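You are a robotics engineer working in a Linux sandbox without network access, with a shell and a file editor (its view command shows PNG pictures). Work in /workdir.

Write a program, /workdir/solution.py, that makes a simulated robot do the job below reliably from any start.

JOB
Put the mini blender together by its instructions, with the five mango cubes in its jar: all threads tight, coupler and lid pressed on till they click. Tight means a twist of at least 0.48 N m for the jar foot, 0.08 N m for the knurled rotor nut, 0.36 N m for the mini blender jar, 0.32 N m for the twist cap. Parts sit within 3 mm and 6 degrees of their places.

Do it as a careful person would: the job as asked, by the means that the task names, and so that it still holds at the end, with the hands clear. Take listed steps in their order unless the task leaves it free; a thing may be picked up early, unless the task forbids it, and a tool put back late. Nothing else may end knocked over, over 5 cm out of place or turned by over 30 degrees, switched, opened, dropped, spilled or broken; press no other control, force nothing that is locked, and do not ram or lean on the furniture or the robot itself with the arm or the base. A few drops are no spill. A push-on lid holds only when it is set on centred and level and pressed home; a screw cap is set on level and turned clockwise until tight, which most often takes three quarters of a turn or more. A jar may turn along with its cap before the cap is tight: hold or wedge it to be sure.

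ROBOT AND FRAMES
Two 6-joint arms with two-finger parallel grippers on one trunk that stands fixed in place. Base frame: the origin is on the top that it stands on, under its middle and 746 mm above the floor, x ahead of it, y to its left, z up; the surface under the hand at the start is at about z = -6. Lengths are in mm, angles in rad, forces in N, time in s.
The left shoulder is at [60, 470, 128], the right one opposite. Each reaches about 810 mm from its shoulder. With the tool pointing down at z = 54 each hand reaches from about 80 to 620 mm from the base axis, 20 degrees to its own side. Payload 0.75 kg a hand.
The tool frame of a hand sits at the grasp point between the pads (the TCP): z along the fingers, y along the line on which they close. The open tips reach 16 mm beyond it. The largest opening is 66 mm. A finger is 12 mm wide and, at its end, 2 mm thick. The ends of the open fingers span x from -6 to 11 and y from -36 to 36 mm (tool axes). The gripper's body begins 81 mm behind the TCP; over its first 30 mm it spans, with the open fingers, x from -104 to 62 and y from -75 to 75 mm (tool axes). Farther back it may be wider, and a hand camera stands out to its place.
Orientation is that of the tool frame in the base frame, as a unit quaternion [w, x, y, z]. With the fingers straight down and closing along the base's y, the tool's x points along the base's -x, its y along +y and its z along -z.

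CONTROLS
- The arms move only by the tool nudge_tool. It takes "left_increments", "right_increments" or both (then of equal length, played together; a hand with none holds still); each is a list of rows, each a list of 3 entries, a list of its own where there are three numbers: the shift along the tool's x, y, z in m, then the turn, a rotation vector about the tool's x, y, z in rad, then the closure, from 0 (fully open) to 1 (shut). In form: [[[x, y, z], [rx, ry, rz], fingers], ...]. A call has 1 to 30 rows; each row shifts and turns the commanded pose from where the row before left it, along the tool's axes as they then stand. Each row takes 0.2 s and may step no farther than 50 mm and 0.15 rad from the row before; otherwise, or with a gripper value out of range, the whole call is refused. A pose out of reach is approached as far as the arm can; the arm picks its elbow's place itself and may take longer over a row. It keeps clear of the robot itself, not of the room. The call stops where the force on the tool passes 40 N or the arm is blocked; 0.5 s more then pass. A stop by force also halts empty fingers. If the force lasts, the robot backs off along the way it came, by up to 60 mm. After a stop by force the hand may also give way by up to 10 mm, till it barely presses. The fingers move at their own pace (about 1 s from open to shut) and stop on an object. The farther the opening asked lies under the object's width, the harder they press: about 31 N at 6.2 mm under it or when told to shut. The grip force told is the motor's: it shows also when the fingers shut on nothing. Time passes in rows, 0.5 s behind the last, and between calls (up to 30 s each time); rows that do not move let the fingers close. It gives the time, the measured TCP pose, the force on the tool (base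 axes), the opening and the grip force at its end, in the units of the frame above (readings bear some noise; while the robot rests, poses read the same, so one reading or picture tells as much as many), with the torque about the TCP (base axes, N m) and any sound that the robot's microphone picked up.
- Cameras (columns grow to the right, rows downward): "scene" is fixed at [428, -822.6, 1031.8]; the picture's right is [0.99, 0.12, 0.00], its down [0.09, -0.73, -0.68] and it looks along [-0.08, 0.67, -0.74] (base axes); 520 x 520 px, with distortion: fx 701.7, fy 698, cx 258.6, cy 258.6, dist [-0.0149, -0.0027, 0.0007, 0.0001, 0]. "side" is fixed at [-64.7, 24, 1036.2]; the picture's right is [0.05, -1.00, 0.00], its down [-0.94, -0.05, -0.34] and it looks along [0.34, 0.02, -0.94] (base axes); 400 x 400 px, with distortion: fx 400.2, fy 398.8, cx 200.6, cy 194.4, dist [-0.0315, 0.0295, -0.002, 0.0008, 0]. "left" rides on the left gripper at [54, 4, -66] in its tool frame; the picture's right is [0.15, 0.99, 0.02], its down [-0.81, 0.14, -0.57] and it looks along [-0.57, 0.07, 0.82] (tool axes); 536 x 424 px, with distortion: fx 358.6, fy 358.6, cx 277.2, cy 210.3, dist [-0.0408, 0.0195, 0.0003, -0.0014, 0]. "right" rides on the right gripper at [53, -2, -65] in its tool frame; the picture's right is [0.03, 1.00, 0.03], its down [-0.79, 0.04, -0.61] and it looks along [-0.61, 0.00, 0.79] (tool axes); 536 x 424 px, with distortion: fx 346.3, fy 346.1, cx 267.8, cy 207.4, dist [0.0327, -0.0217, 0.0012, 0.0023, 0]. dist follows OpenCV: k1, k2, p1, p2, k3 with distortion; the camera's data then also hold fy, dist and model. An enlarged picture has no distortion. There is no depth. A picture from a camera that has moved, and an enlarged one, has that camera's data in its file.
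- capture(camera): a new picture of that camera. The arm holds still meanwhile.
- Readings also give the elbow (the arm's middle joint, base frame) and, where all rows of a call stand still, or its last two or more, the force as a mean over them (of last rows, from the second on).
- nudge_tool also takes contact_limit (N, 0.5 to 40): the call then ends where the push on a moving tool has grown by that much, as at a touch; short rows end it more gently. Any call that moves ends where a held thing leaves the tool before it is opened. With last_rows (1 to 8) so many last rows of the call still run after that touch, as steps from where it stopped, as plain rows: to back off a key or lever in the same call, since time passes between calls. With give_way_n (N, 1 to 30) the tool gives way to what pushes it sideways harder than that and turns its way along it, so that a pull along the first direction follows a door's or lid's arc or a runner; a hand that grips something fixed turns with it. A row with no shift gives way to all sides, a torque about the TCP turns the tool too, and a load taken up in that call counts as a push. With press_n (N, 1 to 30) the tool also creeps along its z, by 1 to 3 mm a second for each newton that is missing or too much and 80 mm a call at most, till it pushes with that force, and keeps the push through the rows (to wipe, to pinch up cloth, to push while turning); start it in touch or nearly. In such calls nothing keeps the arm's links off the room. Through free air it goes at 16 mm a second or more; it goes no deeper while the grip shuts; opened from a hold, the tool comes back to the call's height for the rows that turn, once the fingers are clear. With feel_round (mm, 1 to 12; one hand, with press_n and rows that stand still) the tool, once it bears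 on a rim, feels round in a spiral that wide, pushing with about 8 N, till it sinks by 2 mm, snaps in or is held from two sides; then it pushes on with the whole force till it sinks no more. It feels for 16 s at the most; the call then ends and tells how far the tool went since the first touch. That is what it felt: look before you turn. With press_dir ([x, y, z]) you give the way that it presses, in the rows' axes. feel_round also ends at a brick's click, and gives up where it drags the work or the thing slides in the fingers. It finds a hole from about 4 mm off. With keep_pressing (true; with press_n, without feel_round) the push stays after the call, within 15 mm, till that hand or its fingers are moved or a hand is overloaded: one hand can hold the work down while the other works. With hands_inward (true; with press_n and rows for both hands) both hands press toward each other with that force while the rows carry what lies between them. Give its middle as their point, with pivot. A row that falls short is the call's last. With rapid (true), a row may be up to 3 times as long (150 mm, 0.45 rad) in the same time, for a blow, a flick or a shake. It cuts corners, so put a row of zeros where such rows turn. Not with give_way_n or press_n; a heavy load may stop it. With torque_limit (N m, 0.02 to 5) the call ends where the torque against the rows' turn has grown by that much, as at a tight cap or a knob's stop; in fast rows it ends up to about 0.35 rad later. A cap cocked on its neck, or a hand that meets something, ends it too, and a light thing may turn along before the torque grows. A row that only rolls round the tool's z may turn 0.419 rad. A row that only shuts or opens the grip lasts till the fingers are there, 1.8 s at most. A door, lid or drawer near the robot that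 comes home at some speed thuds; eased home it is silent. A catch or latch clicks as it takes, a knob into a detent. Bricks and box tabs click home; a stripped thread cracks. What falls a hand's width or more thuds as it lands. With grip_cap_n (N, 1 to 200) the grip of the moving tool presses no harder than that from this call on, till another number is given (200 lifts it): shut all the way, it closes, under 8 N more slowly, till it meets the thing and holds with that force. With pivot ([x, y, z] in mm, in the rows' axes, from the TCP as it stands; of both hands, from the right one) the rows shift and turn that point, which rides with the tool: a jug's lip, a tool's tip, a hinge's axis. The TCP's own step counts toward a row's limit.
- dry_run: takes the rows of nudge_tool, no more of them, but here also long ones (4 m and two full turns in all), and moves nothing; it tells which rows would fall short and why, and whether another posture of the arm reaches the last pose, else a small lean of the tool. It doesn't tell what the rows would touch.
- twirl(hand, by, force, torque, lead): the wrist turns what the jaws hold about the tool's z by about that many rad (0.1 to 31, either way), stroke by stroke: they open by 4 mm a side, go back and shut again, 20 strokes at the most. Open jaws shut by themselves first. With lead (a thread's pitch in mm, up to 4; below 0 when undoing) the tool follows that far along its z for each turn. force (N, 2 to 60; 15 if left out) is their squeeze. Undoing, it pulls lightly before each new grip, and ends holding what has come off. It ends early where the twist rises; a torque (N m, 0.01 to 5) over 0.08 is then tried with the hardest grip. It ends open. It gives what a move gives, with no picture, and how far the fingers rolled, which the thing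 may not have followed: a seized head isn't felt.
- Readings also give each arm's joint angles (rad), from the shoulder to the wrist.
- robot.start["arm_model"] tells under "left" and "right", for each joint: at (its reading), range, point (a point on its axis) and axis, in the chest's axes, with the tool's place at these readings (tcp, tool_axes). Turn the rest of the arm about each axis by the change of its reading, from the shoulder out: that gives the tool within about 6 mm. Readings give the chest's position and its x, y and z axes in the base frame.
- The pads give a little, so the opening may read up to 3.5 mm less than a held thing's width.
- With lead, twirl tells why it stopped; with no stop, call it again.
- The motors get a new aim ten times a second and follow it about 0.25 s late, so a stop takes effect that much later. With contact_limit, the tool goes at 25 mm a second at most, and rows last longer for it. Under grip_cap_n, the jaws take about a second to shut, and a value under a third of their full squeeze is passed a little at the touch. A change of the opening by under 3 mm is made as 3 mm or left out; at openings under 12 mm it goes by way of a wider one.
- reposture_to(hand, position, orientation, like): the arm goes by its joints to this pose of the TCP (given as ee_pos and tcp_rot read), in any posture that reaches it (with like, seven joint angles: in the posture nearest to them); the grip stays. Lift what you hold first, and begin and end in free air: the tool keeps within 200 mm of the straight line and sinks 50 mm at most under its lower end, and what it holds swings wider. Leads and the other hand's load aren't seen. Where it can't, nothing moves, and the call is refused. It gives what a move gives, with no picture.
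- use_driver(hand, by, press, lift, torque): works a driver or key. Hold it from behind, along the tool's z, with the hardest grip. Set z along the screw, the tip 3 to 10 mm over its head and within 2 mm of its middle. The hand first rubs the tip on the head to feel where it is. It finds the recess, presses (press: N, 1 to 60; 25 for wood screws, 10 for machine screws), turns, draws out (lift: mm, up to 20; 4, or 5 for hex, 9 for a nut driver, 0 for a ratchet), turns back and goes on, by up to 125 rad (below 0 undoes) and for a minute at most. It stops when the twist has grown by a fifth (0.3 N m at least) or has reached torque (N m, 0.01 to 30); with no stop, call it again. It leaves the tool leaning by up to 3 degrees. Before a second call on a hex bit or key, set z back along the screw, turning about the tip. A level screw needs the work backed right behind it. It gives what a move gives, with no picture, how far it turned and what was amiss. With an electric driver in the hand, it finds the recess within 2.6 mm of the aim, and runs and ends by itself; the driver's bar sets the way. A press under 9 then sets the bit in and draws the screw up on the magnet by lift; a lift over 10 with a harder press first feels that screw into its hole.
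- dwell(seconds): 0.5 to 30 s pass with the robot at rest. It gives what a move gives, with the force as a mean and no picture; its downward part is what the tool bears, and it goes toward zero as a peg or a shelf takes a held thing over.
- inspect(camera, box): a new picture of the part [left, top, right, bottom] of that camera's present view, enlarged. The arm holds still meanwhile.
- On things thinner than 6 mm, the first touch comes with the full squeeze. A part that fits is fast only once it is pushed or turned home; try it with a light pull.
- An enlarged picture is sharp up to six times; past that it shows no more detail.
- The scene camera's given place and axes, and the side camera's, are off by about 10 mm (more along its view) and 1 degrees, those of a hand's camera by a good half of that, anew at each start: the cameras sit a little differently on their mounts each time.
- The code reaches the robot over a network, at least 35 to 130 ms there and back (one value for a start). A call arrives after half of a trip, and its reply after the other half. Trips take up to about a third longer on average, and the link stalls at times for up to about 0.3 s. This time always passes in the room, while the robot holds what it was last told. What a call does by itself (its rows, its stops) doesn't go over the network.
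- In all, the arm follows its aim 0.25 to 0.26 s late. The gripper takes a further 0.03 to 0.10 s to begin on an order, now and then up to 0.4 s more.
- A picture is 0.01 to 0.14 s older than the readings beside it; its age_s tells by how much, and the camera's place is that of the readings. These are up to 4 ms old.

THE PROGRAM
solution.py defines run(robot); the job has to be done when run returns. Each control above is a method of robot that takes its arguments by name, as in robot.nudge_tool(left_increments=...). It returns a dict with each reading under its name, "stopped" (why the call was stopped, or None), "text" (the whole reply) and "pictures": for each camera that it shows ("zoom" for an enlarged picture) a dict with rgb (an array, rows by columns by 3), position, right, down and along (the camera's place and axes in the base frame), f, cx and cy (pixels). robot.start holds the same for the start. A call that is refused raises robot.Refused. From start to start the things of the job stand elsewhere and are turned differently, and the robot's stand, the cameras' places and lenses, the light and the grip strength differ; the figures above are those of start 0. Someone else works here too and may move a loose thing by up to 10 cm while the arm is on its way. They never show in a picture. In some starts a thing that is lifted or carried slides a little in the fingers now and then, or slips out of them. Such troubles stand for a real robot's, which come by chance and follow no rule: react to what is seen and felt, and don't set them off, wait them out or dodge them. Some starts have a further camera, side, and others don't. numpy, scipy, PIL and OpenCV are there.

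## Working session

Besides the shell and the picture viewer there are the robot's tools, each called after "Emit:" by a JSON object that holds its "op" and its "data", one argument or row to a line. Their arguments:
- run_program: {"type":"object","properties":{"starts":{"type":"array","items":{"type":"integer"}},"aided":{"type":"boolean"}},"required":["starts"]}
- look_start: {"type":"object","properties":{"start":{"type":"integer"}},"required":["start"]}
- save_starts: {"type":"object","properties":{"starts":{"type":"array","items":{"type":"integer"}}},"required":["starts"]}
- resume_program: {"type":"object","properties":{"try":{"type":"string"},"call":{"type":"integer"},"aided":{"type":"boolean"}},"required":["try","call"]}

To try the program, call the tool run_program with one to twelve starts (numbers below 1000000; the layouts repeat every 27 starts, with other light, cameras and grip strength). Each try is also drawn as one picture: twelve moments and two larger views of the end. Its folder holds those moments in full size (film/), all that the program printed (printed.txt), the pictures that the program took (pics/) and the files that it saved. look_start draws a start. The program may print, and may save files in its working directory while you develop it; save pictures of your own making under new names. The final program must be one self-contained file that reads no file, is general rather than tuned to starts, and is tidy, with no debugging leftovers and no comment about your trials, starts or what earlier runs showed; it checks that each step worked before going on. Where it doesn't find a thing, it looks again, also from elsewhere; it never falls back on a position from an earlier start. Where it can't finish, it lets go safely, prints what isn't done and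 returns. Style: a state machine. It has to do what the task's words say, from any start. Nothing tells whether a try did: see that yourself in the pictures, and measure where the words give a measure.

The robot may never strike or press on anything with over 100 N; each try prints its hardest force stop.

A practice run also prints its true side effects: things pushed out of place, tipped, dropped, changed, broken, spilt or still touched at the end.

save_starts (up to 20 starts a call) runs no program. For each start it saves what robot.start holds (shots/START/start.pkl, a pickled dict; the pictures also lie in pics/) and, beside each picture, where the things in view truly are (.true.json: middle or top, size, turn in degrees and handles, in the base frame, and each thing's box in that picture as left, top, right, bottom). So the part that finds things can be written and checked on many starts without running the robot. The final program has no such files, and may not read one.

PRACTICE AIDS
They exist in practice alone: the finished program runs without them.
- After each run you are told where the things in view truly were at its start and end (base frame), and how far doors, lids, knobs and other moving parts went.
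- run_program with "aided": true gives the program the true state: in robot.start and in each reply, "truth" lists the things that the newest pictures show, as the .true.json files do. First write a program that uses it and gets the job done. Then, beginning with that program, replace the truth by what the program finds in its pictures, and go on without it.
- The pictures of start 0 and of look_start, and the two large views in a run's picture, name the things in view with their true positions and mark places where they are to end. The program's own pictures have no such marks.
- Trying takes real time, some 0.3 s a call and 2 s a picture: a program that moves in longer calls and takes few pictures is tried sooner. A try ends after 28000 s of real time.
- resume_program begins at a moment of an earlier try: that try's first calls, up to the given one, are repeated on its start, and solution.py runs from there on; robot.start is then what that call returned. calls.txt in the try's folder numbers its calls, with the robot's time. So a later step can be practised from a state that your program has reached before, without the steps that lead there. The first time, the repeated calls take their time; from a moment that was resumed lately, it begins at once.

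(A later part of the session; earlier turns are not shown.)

```bash
cd /workdir && cat src/p60_finder.py src/p20_shapes.py
```

```text
# ---------------------------------------------------------------- finding the parts

SWEEP = [((x, side * y), side * roll)       # spots of the table, and the hand's roll to look at them with
         for x, y, roll in ((330, 270, 0), (400, 190, 2.6), (210, 300, 0), (190, 170, 0), (60, 270, 0),
                            (430, 340, -2.6), (300, 410, 1.3), (520, 200, -2.6), (300, 120, 1.3))
         for side in (-1, 1)]
DISTRUST = 0.06                             # what a thing's score loses with each try at it


def red_patch(view):
    """The middle of the largest red patch in a picture, if there is one."""
    colours = cv2.GaussianBlur(view.colours, (0, 0), 2)
    red = (np.log(colours[..., 0] / colours[..., 1]) > 0.5).astype(np.uint8)
    _, _, stats, middles = cv2.connectedComponentsWithStats(red)
    areas = stats[1:, cv2.CC_STAT_AREA]
    return middles[1 + areas.argmax()] if areas.max(initial=0) > 1500 else None


class Finder:
    """Keeps the room's knowledge of where things stand up to date."""

    def __init__(self, room):
        self.room = room
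        self.tried = []                     # the places at which things were to be taken

    def find_mounts(self):
        room = self.room
        for arm, camera in room.cameras.items():
            for roll in (0, 1, -1, 2, -2):
                room.park(arm, roll)
                doubt = camera.find_mount()
                if doubt is not None:
                    room.survey.unknown(camera, np.zeros(6), doubt)
                    break
            else:
                raise Trouble(f"the {arm.name} camera does not make out its fingers")

    def find_base(self, arm):
        """Look for the base by its colour, and then for the top of what is built."""
        room = self.room
        middle = room.base.place if room.base else np.array([350.0, 0, 0])
        for aside in ((0, 0, 0), (-70, 0, 0), (0, 120, 0), (0, -120, 0)):
            camera = room.face(arm, middle + aside + 90 * UP, 380, 0.1)
            view = camera.look()
            pixel = red_patch(view)
            if pixel is None:
                continue
            guess = shift(*view.on_level(pixel, room.table + 35)[:2], room.table)
            room.built = room.built or [BASE]
            found = camera.look_for(room.stack_shape(BASE), guess, 60, 0.1)
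            if found.support:
                top = apply(found.frame, room.stack_shape(BASE).points.mean(0) * UP)
                room.base = Thing(BASE, shift(*top[:2], found.place[2]))
                return
        raise Trouble("the base is not to be seen")

    def sight(self, arm, thing, stance, radius=14, tilt=0.02):
        """Look at a thing from a stance: a distance, a lean and a roll."""
        camera = self.room.face(arm, thing.place + 0.8 * thing.part.height * UP, *stance)
        shape = thing.part.shape.sized(self.room.scale)
        found = camera.look_for(shape, thing.frame, radius, tilt, any_turn=True)
        return camera.look_for(shape, found.frame, 6, tilt) if found.support and radius > 20 else found

    def calibrate_on(self, arm, thing, stance, radius):
        """Add a sighting of an upright, round thing to the survey; False if it is not where it was."""
        room = self.room
        found = self.sight(arm, thing, stance, radius, 0.2)
        if found.support < 0.62 or not room.survey.add(thing, room.cameras[arm], found):
            #D log('survey: no', arm.name, thing.part.name, found.support)
            return False
        thing.frame = shift(*room.survey[thing])
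        #D log('survey', arm.name, thing.part.name, round(found.support, 2), off(thing.part, thing.frame), round(room.scale, 4), np.degrees(arm.errors[:6]), arm.errors[6:])
        return True

    def survey_base(self, arm):
        """Calibrate an arm by looking at the base from several stances."""
        count = 0
        for stance in 2 * [(230, 0.4, 0), (200, 0.45, 2.5), (180, 0.35, 1), (190, 0.55, -1.3), (180, 0.35, -2.5)]:
            if self.calibrate_on(arm, self.room.base, stance, 45 if count < 3 else 18):
                count += 1
            else:
                self.find_base(arm)
            if count == 5:
                return
        raise Trouble(f"the {arm.name} arm could not be calibrated")

    def locate(self, arm, thing):
        """Measure a loose thing from two sides. If it is not there, it is struck from the list."""
        known, count = Estimate(thing.frame, [30, 30, 8, 0.002, 0.002, 1]), 0
        self.tried.append(thing.place)
        thing.score -= DISTRUST
        for roll in (-1, 1, 0):
            found = self.sight(arm, thing, (150 + 2 * thing.part.girth, 0.05, roll))
            #D if found.support and not known.agrees(found): log('locate: disagrees', found.place - known.place, round(found.support, 2))
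            if found.support and known.agrees(found):
                known, count = known.refined(found), count + 1
                thing.frame = upright(known.frame)
            if count == 2:
                #D log('located', thing.part.name, off(thing.part, thing.frame))
                return True
        self.room.loose = [other for other in self.room.loose if other is not thing]
        return False

    def lacks(self, part, needed):
        return sum(thing.part is part and thing.score > 0 for thing in self.room.loose) < needed.count(part)

    def rivals(self, part, place):
        """The known things that leave a part no room at a place."""
        return [thing for thing in self.room.loose + [self.room.base]
                if apart(place, thing.place) < 0.65 * (part.girth + thing.part.girth)]

    def hints(self, view, centre, part, count):
        """Poses at which a picture of the table may show a part, with the support for them."""
        shape, shifts = part.landmark._replace(scale=self.room.scale, blur=0.5), grid(300, 3)
        guesses = [shift(*centre + level * UP) @ spin(turn) for level in part.levels
                   for turn in np.unique(np.arange(5) * shape.period / 5)]
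        for _, start in search(view, shape, guesses, shifts[view.sees(centre + shifts)], 3, count=count):
            frame, _, support, trace = fit(view, shape, start, [4, 4, 4, 0.01, 0.01, 0.3 if shape.period else 1e-4], 5)
            if trace.share > 0.8 - part.girth / 130 and support > 0.6 * part.sure:
                yield support / part.sure, part, frame

    def scan(self, spot, roll, needed):
        """Look for the parts that are still lacking around one spot of the table."""
        room, centre = self.room, np.r_[spot, self.room.table]
        camera = room.face(room.nearer_arm(centre), centre + 30 * UP, 330, 0.15 * abs(roll), roll)
        view = camera.look()
        hints = [hint for part in dict.fromkeys(needed) if self.lacks(part, needed)
                 for hint in self.hints(view, centre, part, 7 if part in (CUBE, NUT) else 3)]
        #D scanned(view, centre, hints)
        for _, part, frame in sorted(hints, key=lambda hint: -hint[0]):
            if not self.lacks(part, needed) or any(rival.score > 0 for rival in self.rivals(part, frame[:3, 3])):
                continue
            found = camera.look_for(part.shape.sized(room.scale), frame, 8, any_turn=True)
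            frame = upright(Estimate(frame, [9, 9, 4, 0.002, 0.002, 1]).refined(found).frame)
            thing, rivals = Thing(part, frame, found.support - part.sure), self.rivals(part, frame[:3, 3])
            thing.score -= DISTRUST * sum(apart(place, thing.place) < 10 for place in self.tried)
            #D log('hint', part.name, round(_ * part.sure, 2), round(found.support, 2), off(part, frame))
            if thing.score > max([-0.1] + [rival.score for rival in rivals]):
                room.loose = [other for other in room.loose if other not in rivals] + [thing]

    def take_stock(self, needed, first=()):
        """Search the table, beginning at some spots, till these parts are found for sure."""
        for spot, roll in [*product(first, (0, 1.5, -2.6)), *SWEEP]:
            if any(self.lacks(part, needed) for part in needed):
                self.scan(spot, roll, needed)


# ---------------------------------------------------------------- the hand

OPENING = 66.0
TIP = np.array([3.8, 0.0, 16.0])            # between the fingertips, in the tool frame


def tool_axes(yaw, lean=0.0):
    """Fingers down and closing level, the camera looking toward yaw, the tips swung that way by lean."""
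    return rot(yaw * UP) @ rot(-lean * Y_AXIS) @ np.diag([-1.0, 1.0, -1.0])


def tool_at(tip, axes):
    return pose(axes, tip - axes @ TIP)


def backed(tool, way=40.0):
    return tool @ shift(z=-way)


def cuboid(low, high):
    return np.stack(np.meshgrid(*zip(low, high)), -1).reshape(-1, 3).astype(float)


def drum(radius, bottom, top, sides=48):
    return np.array([radius * heading(2 * np.pi * k / sides) + z * UP for k in range(sides) for z in (bottom, top)])


def finger_corners(opening, side):
    """One finger in the tool frame: four corners for each section, from its tip to its root."""
    sections = [(16, -1.1, 8.65, -0.25, 1.3), (-24, -16.2, 16.75, 4.1, 18.7), (-55, -27, 26, 6, 29),
                (-80, -16, 22, 6, 28)]
    return np.array([(x, side * (y + opening / 2), z) for z, x0, x1, y0, y1 in sections
                     for x, y in ((x0, y0), (x1, y0), (x1, y1), (x0, y1))])


def fingers_outline(opening):
    """The fingers' outline as the hand's own camera sees it."""
    lines = []
    for side in (1, -1):
        chain = finger_corners(opening, side)[[6, 2, 1, 0, 4]][::side]
        lines += [(start, end, LIGHTER) for start, end in zip(chain, chain[1:])]
    return Shape(lines=lines, faint=0.01, blur=0.5)


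@lru_cache(maxsize=None)
def fingers(opening):
    return [Block(finger_corners(opening, side), 1.0) for side in (1, -1)]


def spread_in_bore(radius, depth, lean, farthest=40.0):
    """How far ahead of a bore's axis the fingertips have most room at a depth, and the opening that fills it."""
    corners = finger_corners(0, 1)
    outer = (np.linspace(corners[[2, 3]], corners[[6, 7]], 41), np.linspace(corners[[6, 7]], corners[[10, 11]], 32))
    points = (np.vstack(outer).reshape(-1, 3) - TIP) @ tool_axes(0, lean).T
    points = points[points[:, 2] < depth]
    ahead = np.linspace(-farthest, farthest, 161)
    room = (np.sqrt(np.maximum(radius ** 2 - (points[:, 0] + ahead[:, None]) ** 2, 0)) - points[:, 1]).min(1)
    return ahead[room.argmax()], 2 * room.max()


HAND_BODY = [Block(cuboid((-20, -76, -106), (36, 76, -80))),        # the fingers' rail
             Block(cuboid((-108, -23, -134), (-28, 23, -92))),      # the housing on its back
             Block(cuboid((30, -12, -92), (64, 12, -68))),          # the camera
             Block(cuboid((-32, -32, -235), (28, 32, -106)))]       # the wrist


# ---------------------------------------------------------------- the parts at their mean size

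class Grip(NamedTuple):
    """A way to take a part, with the fingers closing along its y or spreading in a bore."""

    width: float                            # of what lies between the fingers, or of the bore
    tip: float                              # the fingertips' height on the part
    top: float                              # the upper edge of the gripped faces
    yaws: tuple = tuple(range(0, 360, 5))   # the turns of the hand about the part that will do, in degrees
    aside: float = 0.0                      # how far from the part's axis it is taken
    spare: float = 14.0                     # the room left for the fingers to come in
    force: float = 200.0
    inside: bool = False
    leans: tuple = (-1.0, 1.0)              # the least and the most that the hand may lean
    drawback: float = 0.0                   # against the part's other grips

    def hold(self, lean, scale):
        """The tool's pose on the part, and the opening that it is held with."""
        tip = self.tip * scale + 4.9 * abs(np.sin(lean))
        depth = self.top * scale - tip
        ahead, opening = depth / 2 * np.tan(lean), self.width * scale
        if self.inside:
            ahead, opening = spread_in_bore(opening / 2, depth, lean)
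        return tool_at(np.array([ahead, self.aside * scale, tip]), tool_axes(0, lean)), opening

    def loosened(self, opening):
        return float(np.clip(opening + (-self.spare if self.inside else self.spare), 0, OPENING))


class Part:
    """A kind of part. Heights are those of its bottom.

    grips:   those that it is carried with
    turning: those that it is turned with, if others
    seat:    above the base's bottom, once it is home
    rests:   above that, when it is set in but not yet fastened
    entry:   above that, when it has missed its opening
    play:    how far off its axis it may be set in
    levels:  above the table, about where it may lie
    twist:   the torque (N m) that makes it tight, with some to spare
    turn:    about how far (rad) it has to be turned
    push:    the force (N) that holds the blender down meanwhile
    held_under: the part that the other hand keeps from turning along
    carries: whether the next parts are lined up by it
    sure:    the share of its edges that nothing else bears out
    landmark: the edges by which it is first picked out, if others
    built_in: those that it shows on the blender, if others
    """

    def __init__(self, name, shape, outline, grips=(), turning=(), seat=0.0, rests=0.0, entry=0.0, play=1.2,
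                 levels=(6,), fastening="lay", twist=0.0, turn=0.0, push=0.0, held_under=None, carries=False,
                 sure=0.65, landmark=None, built_in=None):
        self.name, self.shape, self.landmark, self.built_in = name, shape, landmark or shape, built_in or shape
        self.grips, self.turning = grips, turning or grips
        self.body, self.height = Block(outline), outline[:, 2].max()
        self.swept = Block(np.vstack([apply(spin(k * np.pi / 6), outline) for k in range(12)]))
        self.girth, self.sure, self.levels = outline[:, 1].max(), sure, levels
        self.seat, self.rests, self.entry, self.play = seat, rests, entry, play
        self.fastening, self.twist, self.turn, self.push = fastening, twist, turn, push
        self.held_under, self.carries = held_under, carries


def section(*corners):
    return [start + end for start, end in zip(corners, corners[1:])]


def strip(start, end, half_width, heights, turn=0.0, sides=(0, 1, 2, 3)):
    """The sides of a rectangle that runs outward along x, turned about z."""
    corners = apply(spin(turn), [(start, -half_width, heights[0]), (end, -half_width, heights[1]),
                                 (end, half_width, heights[1]), (start, half_width, heights[0])])
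    return [(corners[i], corners[(i + 1) % 4], ANY) for i in sides]


def rounded(low, high, radius):
    """The corners of a cuboid with rounded edges."""
    out = unit(np.array(list(product((-1, -0.5, -0.01, 0.01, 0.5, 1), repeat=3))))
    return np.where(out > 0, np.subtract(high, radius), np.add(low, radius)) + radius * out


BASE = Part(
    "base",
    Shape(walls=section((0, 84.6), (35.9, 84.6), (37.9, 96.2), (43.8, 96.2), (45.1, 84.6), (52, 83), (58, 72),
                        (61.7, 55), (67.3, 18), (67.3, 8)),
          rings=[(43.8, 96.2, ANY), (37.9, 96.2, ANY), (45.1, 84.6, LIGHTER), (35.9, 84.6, -LIGHTER),
                 (3.65, 92.1, REDDER), (67.3, 8, ANY)]),
    np.vstack([drum(78, 0, 55, 12), drum(48, 0, 97, 12)]), carries=True)
COUPLER = Part(
    "coupler",
    Shape(walls=section((0, 11.9), (12.5, 11.9), (12.5, 0)),
          rings=[(12.5, 11.9, ANY), (12.5, 0, ANY)],
          lines=[line for k in range(6) for line in strip(5.35, 11.95, 1.37, (15.25, 15.25), k * np.pi / 3)],
          period=np.pi / 3),
    drum(13, 0, 15.3, 12), [Grip(25, 4.5, 11.9)], seat=85.3, rests=1.2, entry=6.8, play=0.8,
    fastening="press", sure=0.76)
FOOT = Part(
    "jar foot",
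    Shape(walls=section((0, 50), (2.9, 49), (2.9, 25), (7.4, 25), (7.4, 22.2), (37, 22.2), (37, 33), (38.8, 37.5),
                        (41.1, 37.5), (40.5, 17), (35.6, 11), (35.6, 0)),
          rings=[(41.1, 37.5, ANY), (38.8, 37.5, ANY), (29, 22.2, -LIGHTER), (7.4, 25, ANY), (40.5, 17, ANY),
                 (35.6, 0, LIGHTER)],
          flanks=[(2.9, 27, 2.9, 48, ANY)]),
    np.vstack([drum(42, 0, 37.5, 12), [(0, 0, 50)]]),
    [Grip(4.3, 25, 37.5, aside=side * 39) for side in (1, -1)], [Grip(76, 24.5, 37.5, inside=True, leans=(0.4, 1))],
    seat=87, rests=1.4, entry=10.9, fastening="screw", twist=0.56, turn=1.9, push=18, carries=True)
ROTOR = Part(
    "rotor",
    Shape(walls=section((3.3, 15.4), (8.7, 15.4), (8.7, 0)),
          rings=[(8.7, 15.4, ANY), (3.3, 15.4, LIGHTER)],
          lines=[line for turn in (0, np.pi) for line in strip(8.7, 24.3, 3.55, (8.6, 13.8), turn, (0, 1, 2))
                 + strip(8.7, 25.8, 3.55, (2.2, 2.2), turn + np.pi / 2, (0, 1, 2))],
          period=np.pi),
    drum(26, 0, 15.4, 12), [Grip(17.4, 5.5, 15.4, (0, 20, 160, 180, 200, 340))],
    seat=112.4, entry=23.5, play=0.8, sure=0.72)
NUT = Part(
    "rotor nut",
    Shape(walls=section((0, 15.9), (5.2, 15.9), (8.9, 13.3), (9.1, 0)),
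          rings=[(8.85, 13.3, ANY), (5.15, 15.9, ANY), (9, 0, -WARMER)],
          flanks=[(9, 0, 8.85, 13.3, -WARMER)]),
    drum(9.5, 0, 15.9, 12), [Grip(18.2, 4, 13.3, force=27)], seat=128, rests=6.3, entry=8.3,
    fastening="screw", play=0.8, twist=0.11, turn=43, push=8, sure=0.7)
RING = Part(
    "sealing ring",
    Shape(walls=section((30.1, 0), (30.1, 4), (36.2, 4), (36.2, 0)),
          rings=[(36.2, 4, ANY), (36.2, 0, -WARMER), (30.1, 4, ANY), (30.1, 0, WARMER)], enough=0.62),
    drum(37, 0, 4, 12), [Grip(6.1, -1, 4, (75, 90, 105, 255, 270, 285), aside=33.2, spare=9, force=10)],
    seat=109.1, entry=15.4, fastening="drop", levels=(28, 4))
MOUTH = [Grip(82.4, 103, 130, spare=16, inside=True), Grip(82.4, 112, 130, spare=16, inside=True, drawback=0.5)]
JAR_RIM = [(44.25, 130, -LIGHTER), (41.35, 130, LIGHTER)]
JAR = Part(
    "jar",
    Shape(rings=JAR_RIM + [(35.6, 0, ANY), (32.5, 0, ANY)],
          flanks=[(42.2, 40, 44.25, 128, ANY)],
          rods=[((47, 0, 113), (62, 0, 113), 6, LIGHTER), ((76.4, 0, 98), (76.4, 0, 72), 6, LIGHTER),
                ((62, 0, 55.3), (47, 0, 55.3), 6, LIGHTER)],
          period=2 * np.pi, enough=0.35),
    np.vstack([drum(45, 0, 130, 12), cuboid((70, -6, 50), (83, 6, 119))]),
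    [Grip(3, 114, 130, tuple(side * np.arange(-40, 221, 5)), aside=side * 42.7, spare=18) for side in (1, -1)],
    [grip._replace(leans=(-0.3, 0.6)) for grip in MOUTH],
    seat=113.1, rests=3.3, entry=9.7, fastening="screw", twist=0.45, turn=5.4, push=14, carries=True, sure=0.5,
    landmark=Shape(rings=JAR_RIM),
    built_in=Shape(walls=section((0, 50), (41, 50), (41, 30), (39.5, 11.4)),     # the filling, on the foot and collar
                   rings=JAR_RIM + [(41.1, 11.4, ANY), (40.5, -9.1, ANY), (43.8, -16.9, ANY), (45.1, -28.5, LIGHTER)],
                   flanks=[(42.2, 40, 44.25, 128, ANY), (40.5, -9.1, 41.1, 11.4, LIGHTER)]))
CUBE = Part(
    "mango cube",
    Shape(lumps=[(rounded((-9.6, -9.6, 0), (9.6, 9.6, 20.2), 3), -(REDDER + WARMER + LIGHTER / 2) / 1.4)],
          period=np.pi / 2, enough=0.55, vague=0.4, faint=0.015, blur=0.5),
    cuboid((-10.4, -10.4, 0), (10.4, 10.4, 20.7)), [Grip(20.5, 7, 20.7, (0, 90, 180, 270), force=4)],
    seat=JAR.seat + JAR.height, fastening="fill", sure=0.64)
LID = Part(
    "lid",
    Shape(walls=section((0, 5), (21.9, 5), (21.9, 30.8), (26.5, 30.8), (26.8, 14.4), (47.13, 14.4), (47.13, 9.9),
                        (40, 9.9), (40, 0)),
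          rings=[(47.13, 14.4, ANY), (47.13, 9.9, LIGHTER), (26.5, 30.8, ANY), (21.9, 30.8, ANY), (26.8, 14.4, ANY)]),
    np.vstack([drum(48, 0, 14.4, 12), drum(27, 0, 30.8, 12)]), [Grip(53, 17.5, 30.8)],
    seat=233.6, rests=1.5, entry=9.5, fastening="press", carries=True)
CAP_DISCS = [drum(25, 10.3, 13.5), drum(19.9, 0, 10.3)]
CAP = Part(
    "twist cap",
    Shape(lumps=[(lump, ANY) for lump in CAP_DISCS + [rounded((-20, -3.8, 13.5), (20, 3.8, 26.8), 1.2)]],
          period=np.pi, enough=0.36, vague=0.3, faint=0.009, blur=1.7),
    np.vstack([drum(25.5, 0, 13.5, 12), cuboid((-20, -4, 13), (20, 4, 26.8))]),
    [Grip(7.6, 15.5, 26.8, (0, 180)), Grip(39.5, 15.5, 26.8, (90, 270), spare=12, drawback=0.5)],
    seat=254.8, rests=3, entry=9.6, fastening="screw", twist=0.41, turn=1.9, push=10, held_under=LID, sure=0.55,
    landmark=Shape(lumps=[(disc, -REDDER - LIGHTER / 2) for disc in CAP_DISCS]))

STEPS = [COUPLER, FOOT, ROTOR, NUT, RING, JAR] + [CUBE] * 5 + [LID, CAP]
```

```bash
cd /workdir && cat src/p80_job.py
```

```text
# ---------------------------------------------------------------- the job

MOST_TROUBLES = 10                          # for one part
LAST_TURN = 0.55                            # the end of a thread, which is turned slowly


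class Job:
    """A state machine: each state is a method that returns the next one."""

    def __init__(self, robot):
        self.link = Link(robot)
        self.room = Room(self.link)
        self.finder, self.planner = Finder(self.room), Planner(self.room)
        self.to_do = list(STEPS)
        self.engaged = []                   # the holds whose fingers are at a part
        self.hold = None                    # the newest hold on the part in work
        self.in_hand = None                 # that part's pose in the tool frame
        self.on_seat = None                 # the turn with which it is set on its seat
        self.centre = None                  # the point about which it is screwed
        self.lost_cubes = 0
        self.begin_part()

    def begin_part(self):
        self.thing = None                   # the part in work, where it was last let go or seen
        self.carried = False
        self.room.set_in = None
        self.turned = 0.0
        self.troubles = 0

    @property
    def part(self):
        return self.to_do[0]

    @property
    def arm(self):
        return self.hold.arm

    @property
    def fastening(self):
        return {"press": self.press, "screw": self.screw}.get(self.part.fastening, self.check)

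    def work(self, state):
        while state:
            #D enter(self, state)
            try:
                state = state()
            except Trouble as trouble:
                print(f"{self.part.name}, {state.__name__}: {trouble}")
                self.troubles += 1
                state = state if state in (self.calibrate, self.take_stock) else self.recover
            if state and self.troubles >= MOST_TROUBLES:
                state = self.finish

    # ------------------------------------------------------------ handling

    def take(self, hold, frame):
        """Shut a hand on a part that stands still; returns the part's pose in the tool frame."""
        arm, part = hold.arm, hold.part
        arm.jaws = hold.loose
        self.room.travel(arm, backed(frame @ hold.tool, hold.way))
        seen = self.room.cameras[arm].look_for(part.shape.sized(self.room.scale), frame, 7)
        if not seen.support:
            raise Trouble("it is not where it was")
        frame = upright(Estimate(frame, [1.5, 1.5, 1, 0.002, 0.002, 0.1]).refined(seen).frame)
        #D log('take', part.name, off(part, frame), round(seen.support, 2))
        tool = frame @ hold.tool
        arm.settle(backed(tool, hold.way - 8), 1.5, 3, 0.03)
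        self.engaged.append(hold)
        for way in (6, 0):
            arm.move(backed(tool, way), 5)
            if arm.miss(backed(tool, way))[:3] @ tool[:3, 2] > 8:
                raise Trouble("the fingers met something")
            if way:
                arm.settle(backed(tool, way), 0.8, 1.2)
        #D before = arm.miss(tool)[:3]
        arm.grip(OPENING if hold.grip.inside else 0, hold.grip.force)
        #D log('  gripped', arm.opening, round(hold.opening, 1), before.round(1), arm.miss(tool)[:3].round(1))
        if not hold.is_shut_on_part():
            raise Trouble("the fingers missed it")
        centred = np.eye(3)[:2] if hold.grip.inside else tool[None, :3, 1]
        return inverse(arm.frame) @ shift(*-centred.T @ centred @ arm.miss(tool)[:3]) @ frame

    def let_go(self):
        """Open the hands that are at a part, and draw them back."""
        holds, self.engaged, self.carried = self.engaged, [], False
        for hold in holds:
            hold.arm.relax()
        for hold in holds:
            hold.arm.load = hold.arm.load[:0]
            hold.arm.grip(hold.loose)
        for hold in holds[::-1]:
            hold.arm.anchor()
            hold.arm.move(backed(hold.arm.frame, hold.way), 6)

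    def watch(self, arm):
        """Bring an arm's camera to look at the seat from beside the other hand's work."""
        seat, tip = self.room.seat(self.part), self.part.grips[0].tip
        busy = [(WORKSPACE, shift(*place + tip * UP)) for place in (seat[:3, 3], self.thing.place)]
        distance, lean = [(320, 0.5), (280, 0.8), (350, 0.3)][self.troubles % 3]
        return self.room.face(arm, seat[:3, 3] + 10 * UP, distance, lean, avoid=busy)

    def find_seat(self, arm):
        """Make sure with one arm's camera of where the blender stands."""
        room = self.room
        for _ in range(3):
            found = self.watch(arm).look_for(room.stack_shape(self.part), room.seat(self.part), 20)
            if found.support:
                room.base.frame = shift(*found.place[:2], room.base.place[2])
                #D log('seat', off(BASE, room.base.frame), round(found.support, 2))
                return
            self.finder.find_base(arm)
        raise Trouble("its seat is not to be seen")

    def held(self, slip=1.0):
        """Where the held part should be by now, give or take some slip."""
        tool = self.arm.frame
        frame, lever = tool @ self.in_hand, np.eye(6)
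        lever[:3, 3:] = np.cross(np.eye(3), frame[:3, 3] - apply(tool, TIP)).T
        doubt = np.diag([2 * slip, 0.5, 2 * slip, 0.02, 0.05 * slip, 0.03]) ** 2
        return Estimate(frame, lever @ rotated(doubt, tool[:3, :3]) @ lever.T)

    def measure(self, expected, radius=6):
        """Where the part and its seat are, by both cameras."""
        room, height = self.room, self.part.seat * self.room.scale
        shape, stack = self.part.shape.sized(room.scale), room.stack_shape(self.part)
        seat = Estimate(shift(*room.base.place[:2], room.table + height), [4, 4, 1, 0.006, 0.006, 0.1])

        def seen_by(camera):
            part = camera.look_for(shape, expected.frame, radius, 0.08, behind=[(stack, seat.frame)])
            under = camera.look_for(stack, seat.frame, radius + 4, behind=[(shape, expected.frame)])
            return part, under if seat.agrees(under) else unseen(seat.frame)

        own, other = seen_by(room.cameras[self.arm]), seen_by(room.cameras[room.other[self.arm]])
        part, seat = fused([expected.refined(own[0]), seat.refined(own[1])], other)
        part.support = (own[0].support + other[0].support) / 2
        room.base.frame = shift(*seat.place - height * UP)
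        #D measured(self, expected, own, other, part, seat)
        return part, seat

    def has_slid(self):
        """Search for a part that may have slid and swung in the fingers, and note its new pose."""
        room, part, expected = self.room, self.part, self.held(slip=5)
        shape, tip = part.shape.sized(room.scale), self.arm.frame @ shift(*TIP)
        swings = sorted(np.arange(-0.6, 0.6, 5 / (part.height + part.girth + 20)), key=abs)
        guesses = [tip @ pose(rot(angle * Y_AXIS)) @ inverse(tip) @ expected.frame for angle in swings]
        points = np.vstack([apply(guess, shape.points) for guess in guesses])
        views = [camera.look(points, 15, [(room.stack_shape(part), room.seat(part))])
                 for camera in room.cameras.values()]
        options = [expected.frame] + [expected.refined(match(view, shape, guesses, 14, 0.05)).frame for view in views]
        fits = [[match(view, shape, [option], 4, 0.02) for view in views] for option in options]
        supports = np.array([[found.support for found in pair] for pair in fits])
        best = supports.sum(1).argmax()
        #D log('  slid?', supports.round(2).tolist(), [twist_of(inverse(tip) @ o @ inverse(options[0]) @ tip).round(2) for o in options[1:]])
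        if (supports[best] - supports[0]).sum() < 0.1 or supports[best].max() < shape.enough:
            return False
        for found in fits[best]:
            expected = expected.refined(found) if found.support > shape.enough else expected
        self.in_hand = inverse(self.arm.frame) @ expected.frame
        return True

    def measure_held(self):
        """Bring the held part's pose in the hand up to date; returns its offset from its seat."""
        if not self.hold.is_shut_on_part():
            raise Trouble("it is no longer in the fingers")
        found, seat = self.measure(self.held())
        if found.support < self.part.sure and self.has_slid():
            found, seat = self.measure(self.held())
        if not seat.support or not found.support:
            raise Trouble("it is not seen over its seat")
        self.in_hand = inverse(self.arm.frame) @ found.frame
        return found.place - seat.place

    def above(self, height):
        """The tool's pose with the held part at a height over its seat."""
        return raised(self.room.seat(self.part) @ self.on_seat @ inverse(self.in_hand), height * self.room.scale)

    def release(self):
        """Let the part go where it is set in; returns where it and its seat are seen then."""
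        if self.hold in self.engaged:
            self.thing.frame = upright(self.held().frame)
            self.room.base.frame = shift(*self.thing.place[:2], self.room.base.place[2])
            if self.part.fastening in ("lay", "drop"):
                self.thing.frame[2, 3] = self.room.seat(self.part)[2, 3]
        self.let_go()
        found, seat = self.measure(Estimate(self.thing.frame, [4, 4, 4, 0.05, 0.05, 1]), 8)
        if not found.support:
            raise Trouble("it is not seen on its seat")
        self.thing.frame = upright(found.frame)
        return found, seat

    def turn(self, tools, **options):
        """Turn the held part through these poses of the tool, pressing it down; returns why it stopped."""
        arm, before = self.arm, self.arm.frame
        stopped = arm.send(arm.route(tools), press=self.part.push, at=self.centre, **options)
        self.turned += (0.3 - rotvec(arm.frame[:3, :3] @ before[:3, :3].T)[2]) % (2 * np.pi) - 0.3
        if stopped and "torque" not in stopped:
            raise Trouble(stopped)
        return stopped

    # ------------------------------------------------------------ states

    def calibrate(self):
        room = self.room
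        self.finder.find_mounts()
        self.finder.find_base(room.arms[0])
        for arm in room.arms:
            self.finder.survey_base(arm)
            room.park(arm)
        room.table = room.base.place[2]
        room.fixtures.append((LEAFLET, room.base.frame))
        return self.take_stock

    def take_stock(self):
        room = self.room
        self.finder.take_stock(self.to_do)
        if not any(thing.part is JAR for thing in room.loose):
            raise Trouble("the jar is not to be found")
        room.floor = TRAYS, shift(z=room.table)
        for thing in [thing for thing in room.loose if thing.part in (FOOT, LID)]:
            for roll in (-1.2, 1.2):
                self.finder.calibrate_on(room.nearer_arm(thing.place), thing, (210, 0.05, roll), 18)
        room.base.frame = shift(*room.survey[room.base])
        room.table = room.base.place[2]
        return self.find

    def find(self):
        room, last_seen = self.room, [self.thing.place[:2]] if self.thing else []
        for _ in range(4):
            self.finder.take_stock([self.part], last_seen)
            things = [thing for thing in room.loose if thing.part is self.part]
            if not things:
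                break
            self.thing = max(things, key=lambda thing: thing.score)
            if self.finder.locate(room.nearer_arm(self.thing.place), self.thing):
                return self.pick
            last_seen = [self.thing.place[:2]]
        if self.part is CUBE and self.lost_cubes >= self.to_do.count(CUBE):
            print("A cube that slipped is not on the table; it is taken to have fallen into the jar.")
            return self.go_on
        raise Trouble("it is not to be found")

    def pick(self):
        room = self.room
        self.hold = self.planner.for_picking(self.thing)
        self.find_seat(room.other[self.arm])
        self.in_hand = self.take(self.hold, self.thing.frame)
        room.loose.remove(self.thing)
        self.carried = True
        self.arm.load = apply(self.in_hand, self.part.body.skin * room.scale)
        self.arm.move(raised(self.arm.frame, 30), 8)
        return self.fill if self.part is CUBE else self.place

    def place(self):
        """Line the held part up over its seat, with the fingertips clear of that too."""
        arm, part = self.arm, self.part
        self.hold.tool = inverse(self.in_hand)
        self.on_seat = self.planner.for_placing(self.hold)
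        if self.on_seat is None:
            return self.put_back
        self.room.travel(arm, self.above(part.entry + 20 + part.height / 8))
        self.measure_held()
        for _ in range(4):
            lowest = apply(inverse(self.in_hand), finger_corners(0, 1))[:, 2].min(initial=0)
            tool = self.above(part.entry + 4 - lowest)
            if arm.leeway(tool) < -0.06:
                raise Trouble("the arm does not reach its seat this way")
            arm.move(tool, 5)
            arm.settle(tool, 0.6 * part.play)
            aside = np.hypot(*self.measure_held()[:2])
            if aside < part.play and tilt_of(self.held().frame) < 0.06:
                break
        if aside > 2 * part.play:
            raise Trouble("it does not line up")
        return self.check if part.fastening == "drop" else self.lower

    def lower(self):
        """Lower the held part till it bears on its seat."""
        room, arm, part = self.room, self.arm, self.part
        self.link.heard = ""
        for height in np.arange(part.rests - 5, part.entry - 1, 5)[::-1]:
            arm.move(self.above(height), 2)
            reached = -arm.miss(self.above(0))[2] / room.scale
            #D log('  lower', round(height, 1), 'reached', round(reached, 1), arm.miss(self.above(0))[:2].round(1), truly(part).split(' yaw')[0])
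            if reached > height + 7:
                break
        offset = self.measure_held()
        if np.hypot(*offset[:2]) > 2 * part.play or offset[2] > (part.rests + part.entry) / 2 + 0.5:
            raise Trouble("it does not go in")
        self.carried, room.set_in, self.thing.frame = False, self.thing, upright(self.held().frame)
        return self.fastening if self.hold.turns else self.regrip

    def press(self):
        arm, joints = self.arm, self.arm.joints
        for force in (12, 20, 26, 32):
            if "snap" in self.link.heard or arm.send([joints], 3, 0, force, self.held().place):
                break
            #D log('  press', force, self.link.heard, arm.reading('wrist_force'), (self.held().frame - self.room.seat(self.part))[:3, 3])
        if "snap" not in self.link.heard:
            raise Trouble("it does not click")
        return self.check

    def screw(self):
        """One brisk stroke, which ends where the twist rises or is about to."""
        arm, part = self.arm, self.part
        self.centre = apply(arm.frame @ self.in_hand, self.hold.grip.tip * UP)
        arm.go([arm.joints], eager=0, press=part.push, at=self.centre)
        if part.held_under and len(self.engaged) == 1:
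            steadying = self.planner.for_steadying(self.hold, self.planner.stroke(arm, self.centre, part.turn)[::2])
            if not steadying:
                raise Trouble(f"the other hand does not get at the {part.held_under.name}")
            self.take(steadying, self.room.seat(part.held_under))
        free = part.turn - LAST_TURN
        stroke = self.planner.stroke(arm, self.centre, max(free - self.turned, LAST_TURN) + NOTCH,
                                     NOTCH if part is NUT else NOTCH / 2)
        stopped = self.turn(stroke, torque_limit=max(part.twist / 4, 0.06))
        #D log('  stroke', len(stroke), stopped, 'turned', round(np.degrees(self.turned)), 'M', arm.reading('torque'), arm.opening, (self.held().frame - self.room.seat(part))[:3, 3].round(1), truly(part))
        if self.turned > 1.3 * part.turn + 4:
            self.turned = 0.0
            raise Trouble("it does not get tight")
        return self.tighten if stopped or self.turned > free - NOTCH else self.regrip

    def tighten(self):
        """Turn on in small steps till the twist is surely high enough, or stays high."""
        arm, enough, twists, borne = self.arm, self.part.twist, [], 0.0
        friction = 0.05 + 0.25 * abs(np.sin(self.hold.lean))       # what the joints may add to the reading
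        arm.go([arm.joints], eager=0, press=self.part.push, at=self.centre)
        for tool in self.planner.stroke(arm, self.centre, 1.4, NOTCH / 4):
            self.turn([tool], rest=0, twist=borne)
            twists.append(arm.reading("torque")[2])
            borne = (borne + np.clip(twists[-1], 0, enough)) / 2
            #D TW.append((round(twists[-1], 2).item(), round(np.degrees(self.turned))))
            if twists[-1] > enough + max(friction, enough / 2) or np.sum(np.greater(twists, enough)) > 11:
                #D log('  tight', TW, arm.opening, truly(self.part)); TW.clear()
                return self.check
            if len(twists) > 5 and max(twists[-6:]) < enough / 2:
                #D log('  loose', TW, arm.opening, truly(self.part)); TW.clear()
                return self.screw
        #D log('  not tight', TW, arm.opening, truly(self.part)); TW.clear()
        return self.regrip

    def regrip(self):
        self.release()
        watcher = self.room.other[self.arm]
        self.hold = self.planner.for_turning(self.part, self.thing.frame, max(self.part.turn - self.turned, 0.7))
        self.in_hand = inverse(self.hold.tool)
        if self.arm is watcher:
            self.watch(self.room.other[watcher])
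        self.in_hand = self.take(self.hold, self.thing.frame)
        return self.fastening

    def check(self):
        found, seat = self.release()
        aside = apart(found.place, seat.place) if seat.support else 0
        amiss = max(aside / 3, abs(found.place[2] - seat.place[2]) / 2.7, tilt_of(found.frame) / 0.1)
        if amiss > (2 if self.part.fastening == "press" else 1):       # a click tells more than a picture
            raise Trouble("it does not sit right")
        self.room.built.append(self.part)
        return self.go_on

    def fill(self):
        """Lower a cube into the jar and let it go there."""
        room, arm = self.room, self.arm
        opening = self.hold.opening + 6
        mouth = self.planner.for_filling(arm, opening)
        room.travel(arm, backed(room.seat(JAR) @ mouth.tool, mouth.way + 15))
        if not self.measure(self.held())[1].support:
            raise Trouble("the jar is not where it was")
        tool = room.seat(JAR) @ mouth.tool
        arm.settle(backed(tool, mouth.way), 1.5, 3, 0.03)
        arm.move(tool, 6)
        if not self.hold.is_shut_on_part():
            raise Trouble("it is no longer in the fingers")
        self.hold.loose, self.hold.way = opening, mouth.way
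        self.let_go()
        return self.go_on

    def go_on(self):
        self.to_do.pop(0)
        self.begin_part()
        return self.find if self.to_do else self.finish

    def recover(self):
        """Get back to a state from which the part in work can be tried again."""
        for arm in self.room.arms:
            at_part = any(hold.arm is arm for hold in self.engaged)
            if self.carried if at_part else arm.ran_into_something:
                arm.relax()
                arm.move(raised(arm.frame, 35), 6)
        if self.carried:
            if self.hold.is_shut_on_part():
                self.find_seat(self.room.other[self.arm])
                return self.put_back if self.troubles % 4 == 0 else self.fill if self.part is CUBE else self.place
            self.thing.frame = self.held().frame
            self.lost_cubes += self.part is CUBE
        self.let_go()
        on_blender = self.thing and apart(self.thing.place, self.room.base.place) < BASE.girth
        return self.review if on_blender and self.part is not CUBE else self.find

    def review(self):
        """See whether the part, which no hand holds, is on its seat."""
        room, part = self.room, self.part
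        room.set_in, self.thing.frame = self.thing, room.seat(part)
        room.park(self.arm)
        self.find_seat(room.other[self.arm])
        self.thing.frame = room.seat(part)
        is_there = self.finder.locate(self.arm, self.thing)
        offset = (self.thing.frame - room.seat(part))[:3, 3]
        if is_there and np.hypot(*offset[:2]) < 5 and offset[2] < part.rests + 5:
            return self.check if self.fastening == self.check else self.regrip
        room.set_in = None
        if part is RING:
            return self.brush_in
        room.loose += [self.thing] * is_there
        return self.pick if is_there else self.find

    def brush_in(self):
        """If the ring has come to lie on the foot's rim, push it in with the tips of the shut fingers."""
        room, arm = self.room, self.arm
        camera, shape, stack = room.cameras[arm], RING.shape.sized(room.scale), room.stack_shape(RING)
        seat = camera.look_for(stack, room.seat(RING), 10).frame
        cocked = [seat @ spin(k * np.pi / 4) @ pose(rot(-0.22 * Y_AXIS), (4, 0, 9)) for k in range(8)]
        found = match(camera.look(apply(seat, shape.points), 15, [(stack, seat)]), shape, cocked, 8, 0.1)
        #D log('cocked', round(found.support, 2), found.place - seat[:3, 3], np.degrees(found.frame[:2, 2]), truly(RING))
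        if found.support < shape.enough or found.place[2] < seat[2, 3] + 4:
            return self.find
        out, way = heading(bearing(found.place - seat[:3, 3])), apart(found.place, seat[:3, 3]) + 7
        tip = apply(seat, (RING.girth * room.scale + 1 + way) * out + RING.entry * room.scale * UP)
        lean = rot(-0.3 * heading(bearing(tip - arm.shoulder) + np.pi / 2))
        tool = max((tool_at(tip, lean @ tool_axes(bearing(out) + side * np.pi / 2)) for side in (1, -1)), key=arm.leeway)
        arm.jaws = 0
        room.travel(arm, raised(tool, 35))
        for height in (3.5, 2):
            arm.move(raised(tool, height), 6)
            arm.settle(raised(tool, height), 1, 0.8)
            arm.move(shift(*-way * out) @ raised(tool, height), 3)
        arm.move(raised(tool, 35), 8)
        return self.review

    def put_back(self):
        """Set the carried part down where it was taken."""
        tool = self.thing.frame @ inverse(self.in_hand)
        self.room.travel(self.arm, raised(tool, 30))
        self.arm.settle(raised(tool, 20), 1.5, 3, 0.03)
        self.arm.move(tool, 5)
        self.let_go()
        self.room.loose.append(self.thing)
        self.troubles += 1
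        return self.find

    def finish(self):
        """Put down what is still held, take the hands away and tell what is left."""
        try:
            if self.carried:
                self.put_back()
            self.let_go()
            for arm in self.room.arms:
                self.room.park(arm)
        except Trouble as trouble:
            print(f"The hands could not be taken away: {trouble}")
        print("Not done: " + ", ".join(part.name for part in self.to_do) if self.to_do else "The blender is together.")


def run(robot):
    job = Job(robot)
    job.work(job.calibrate)
```

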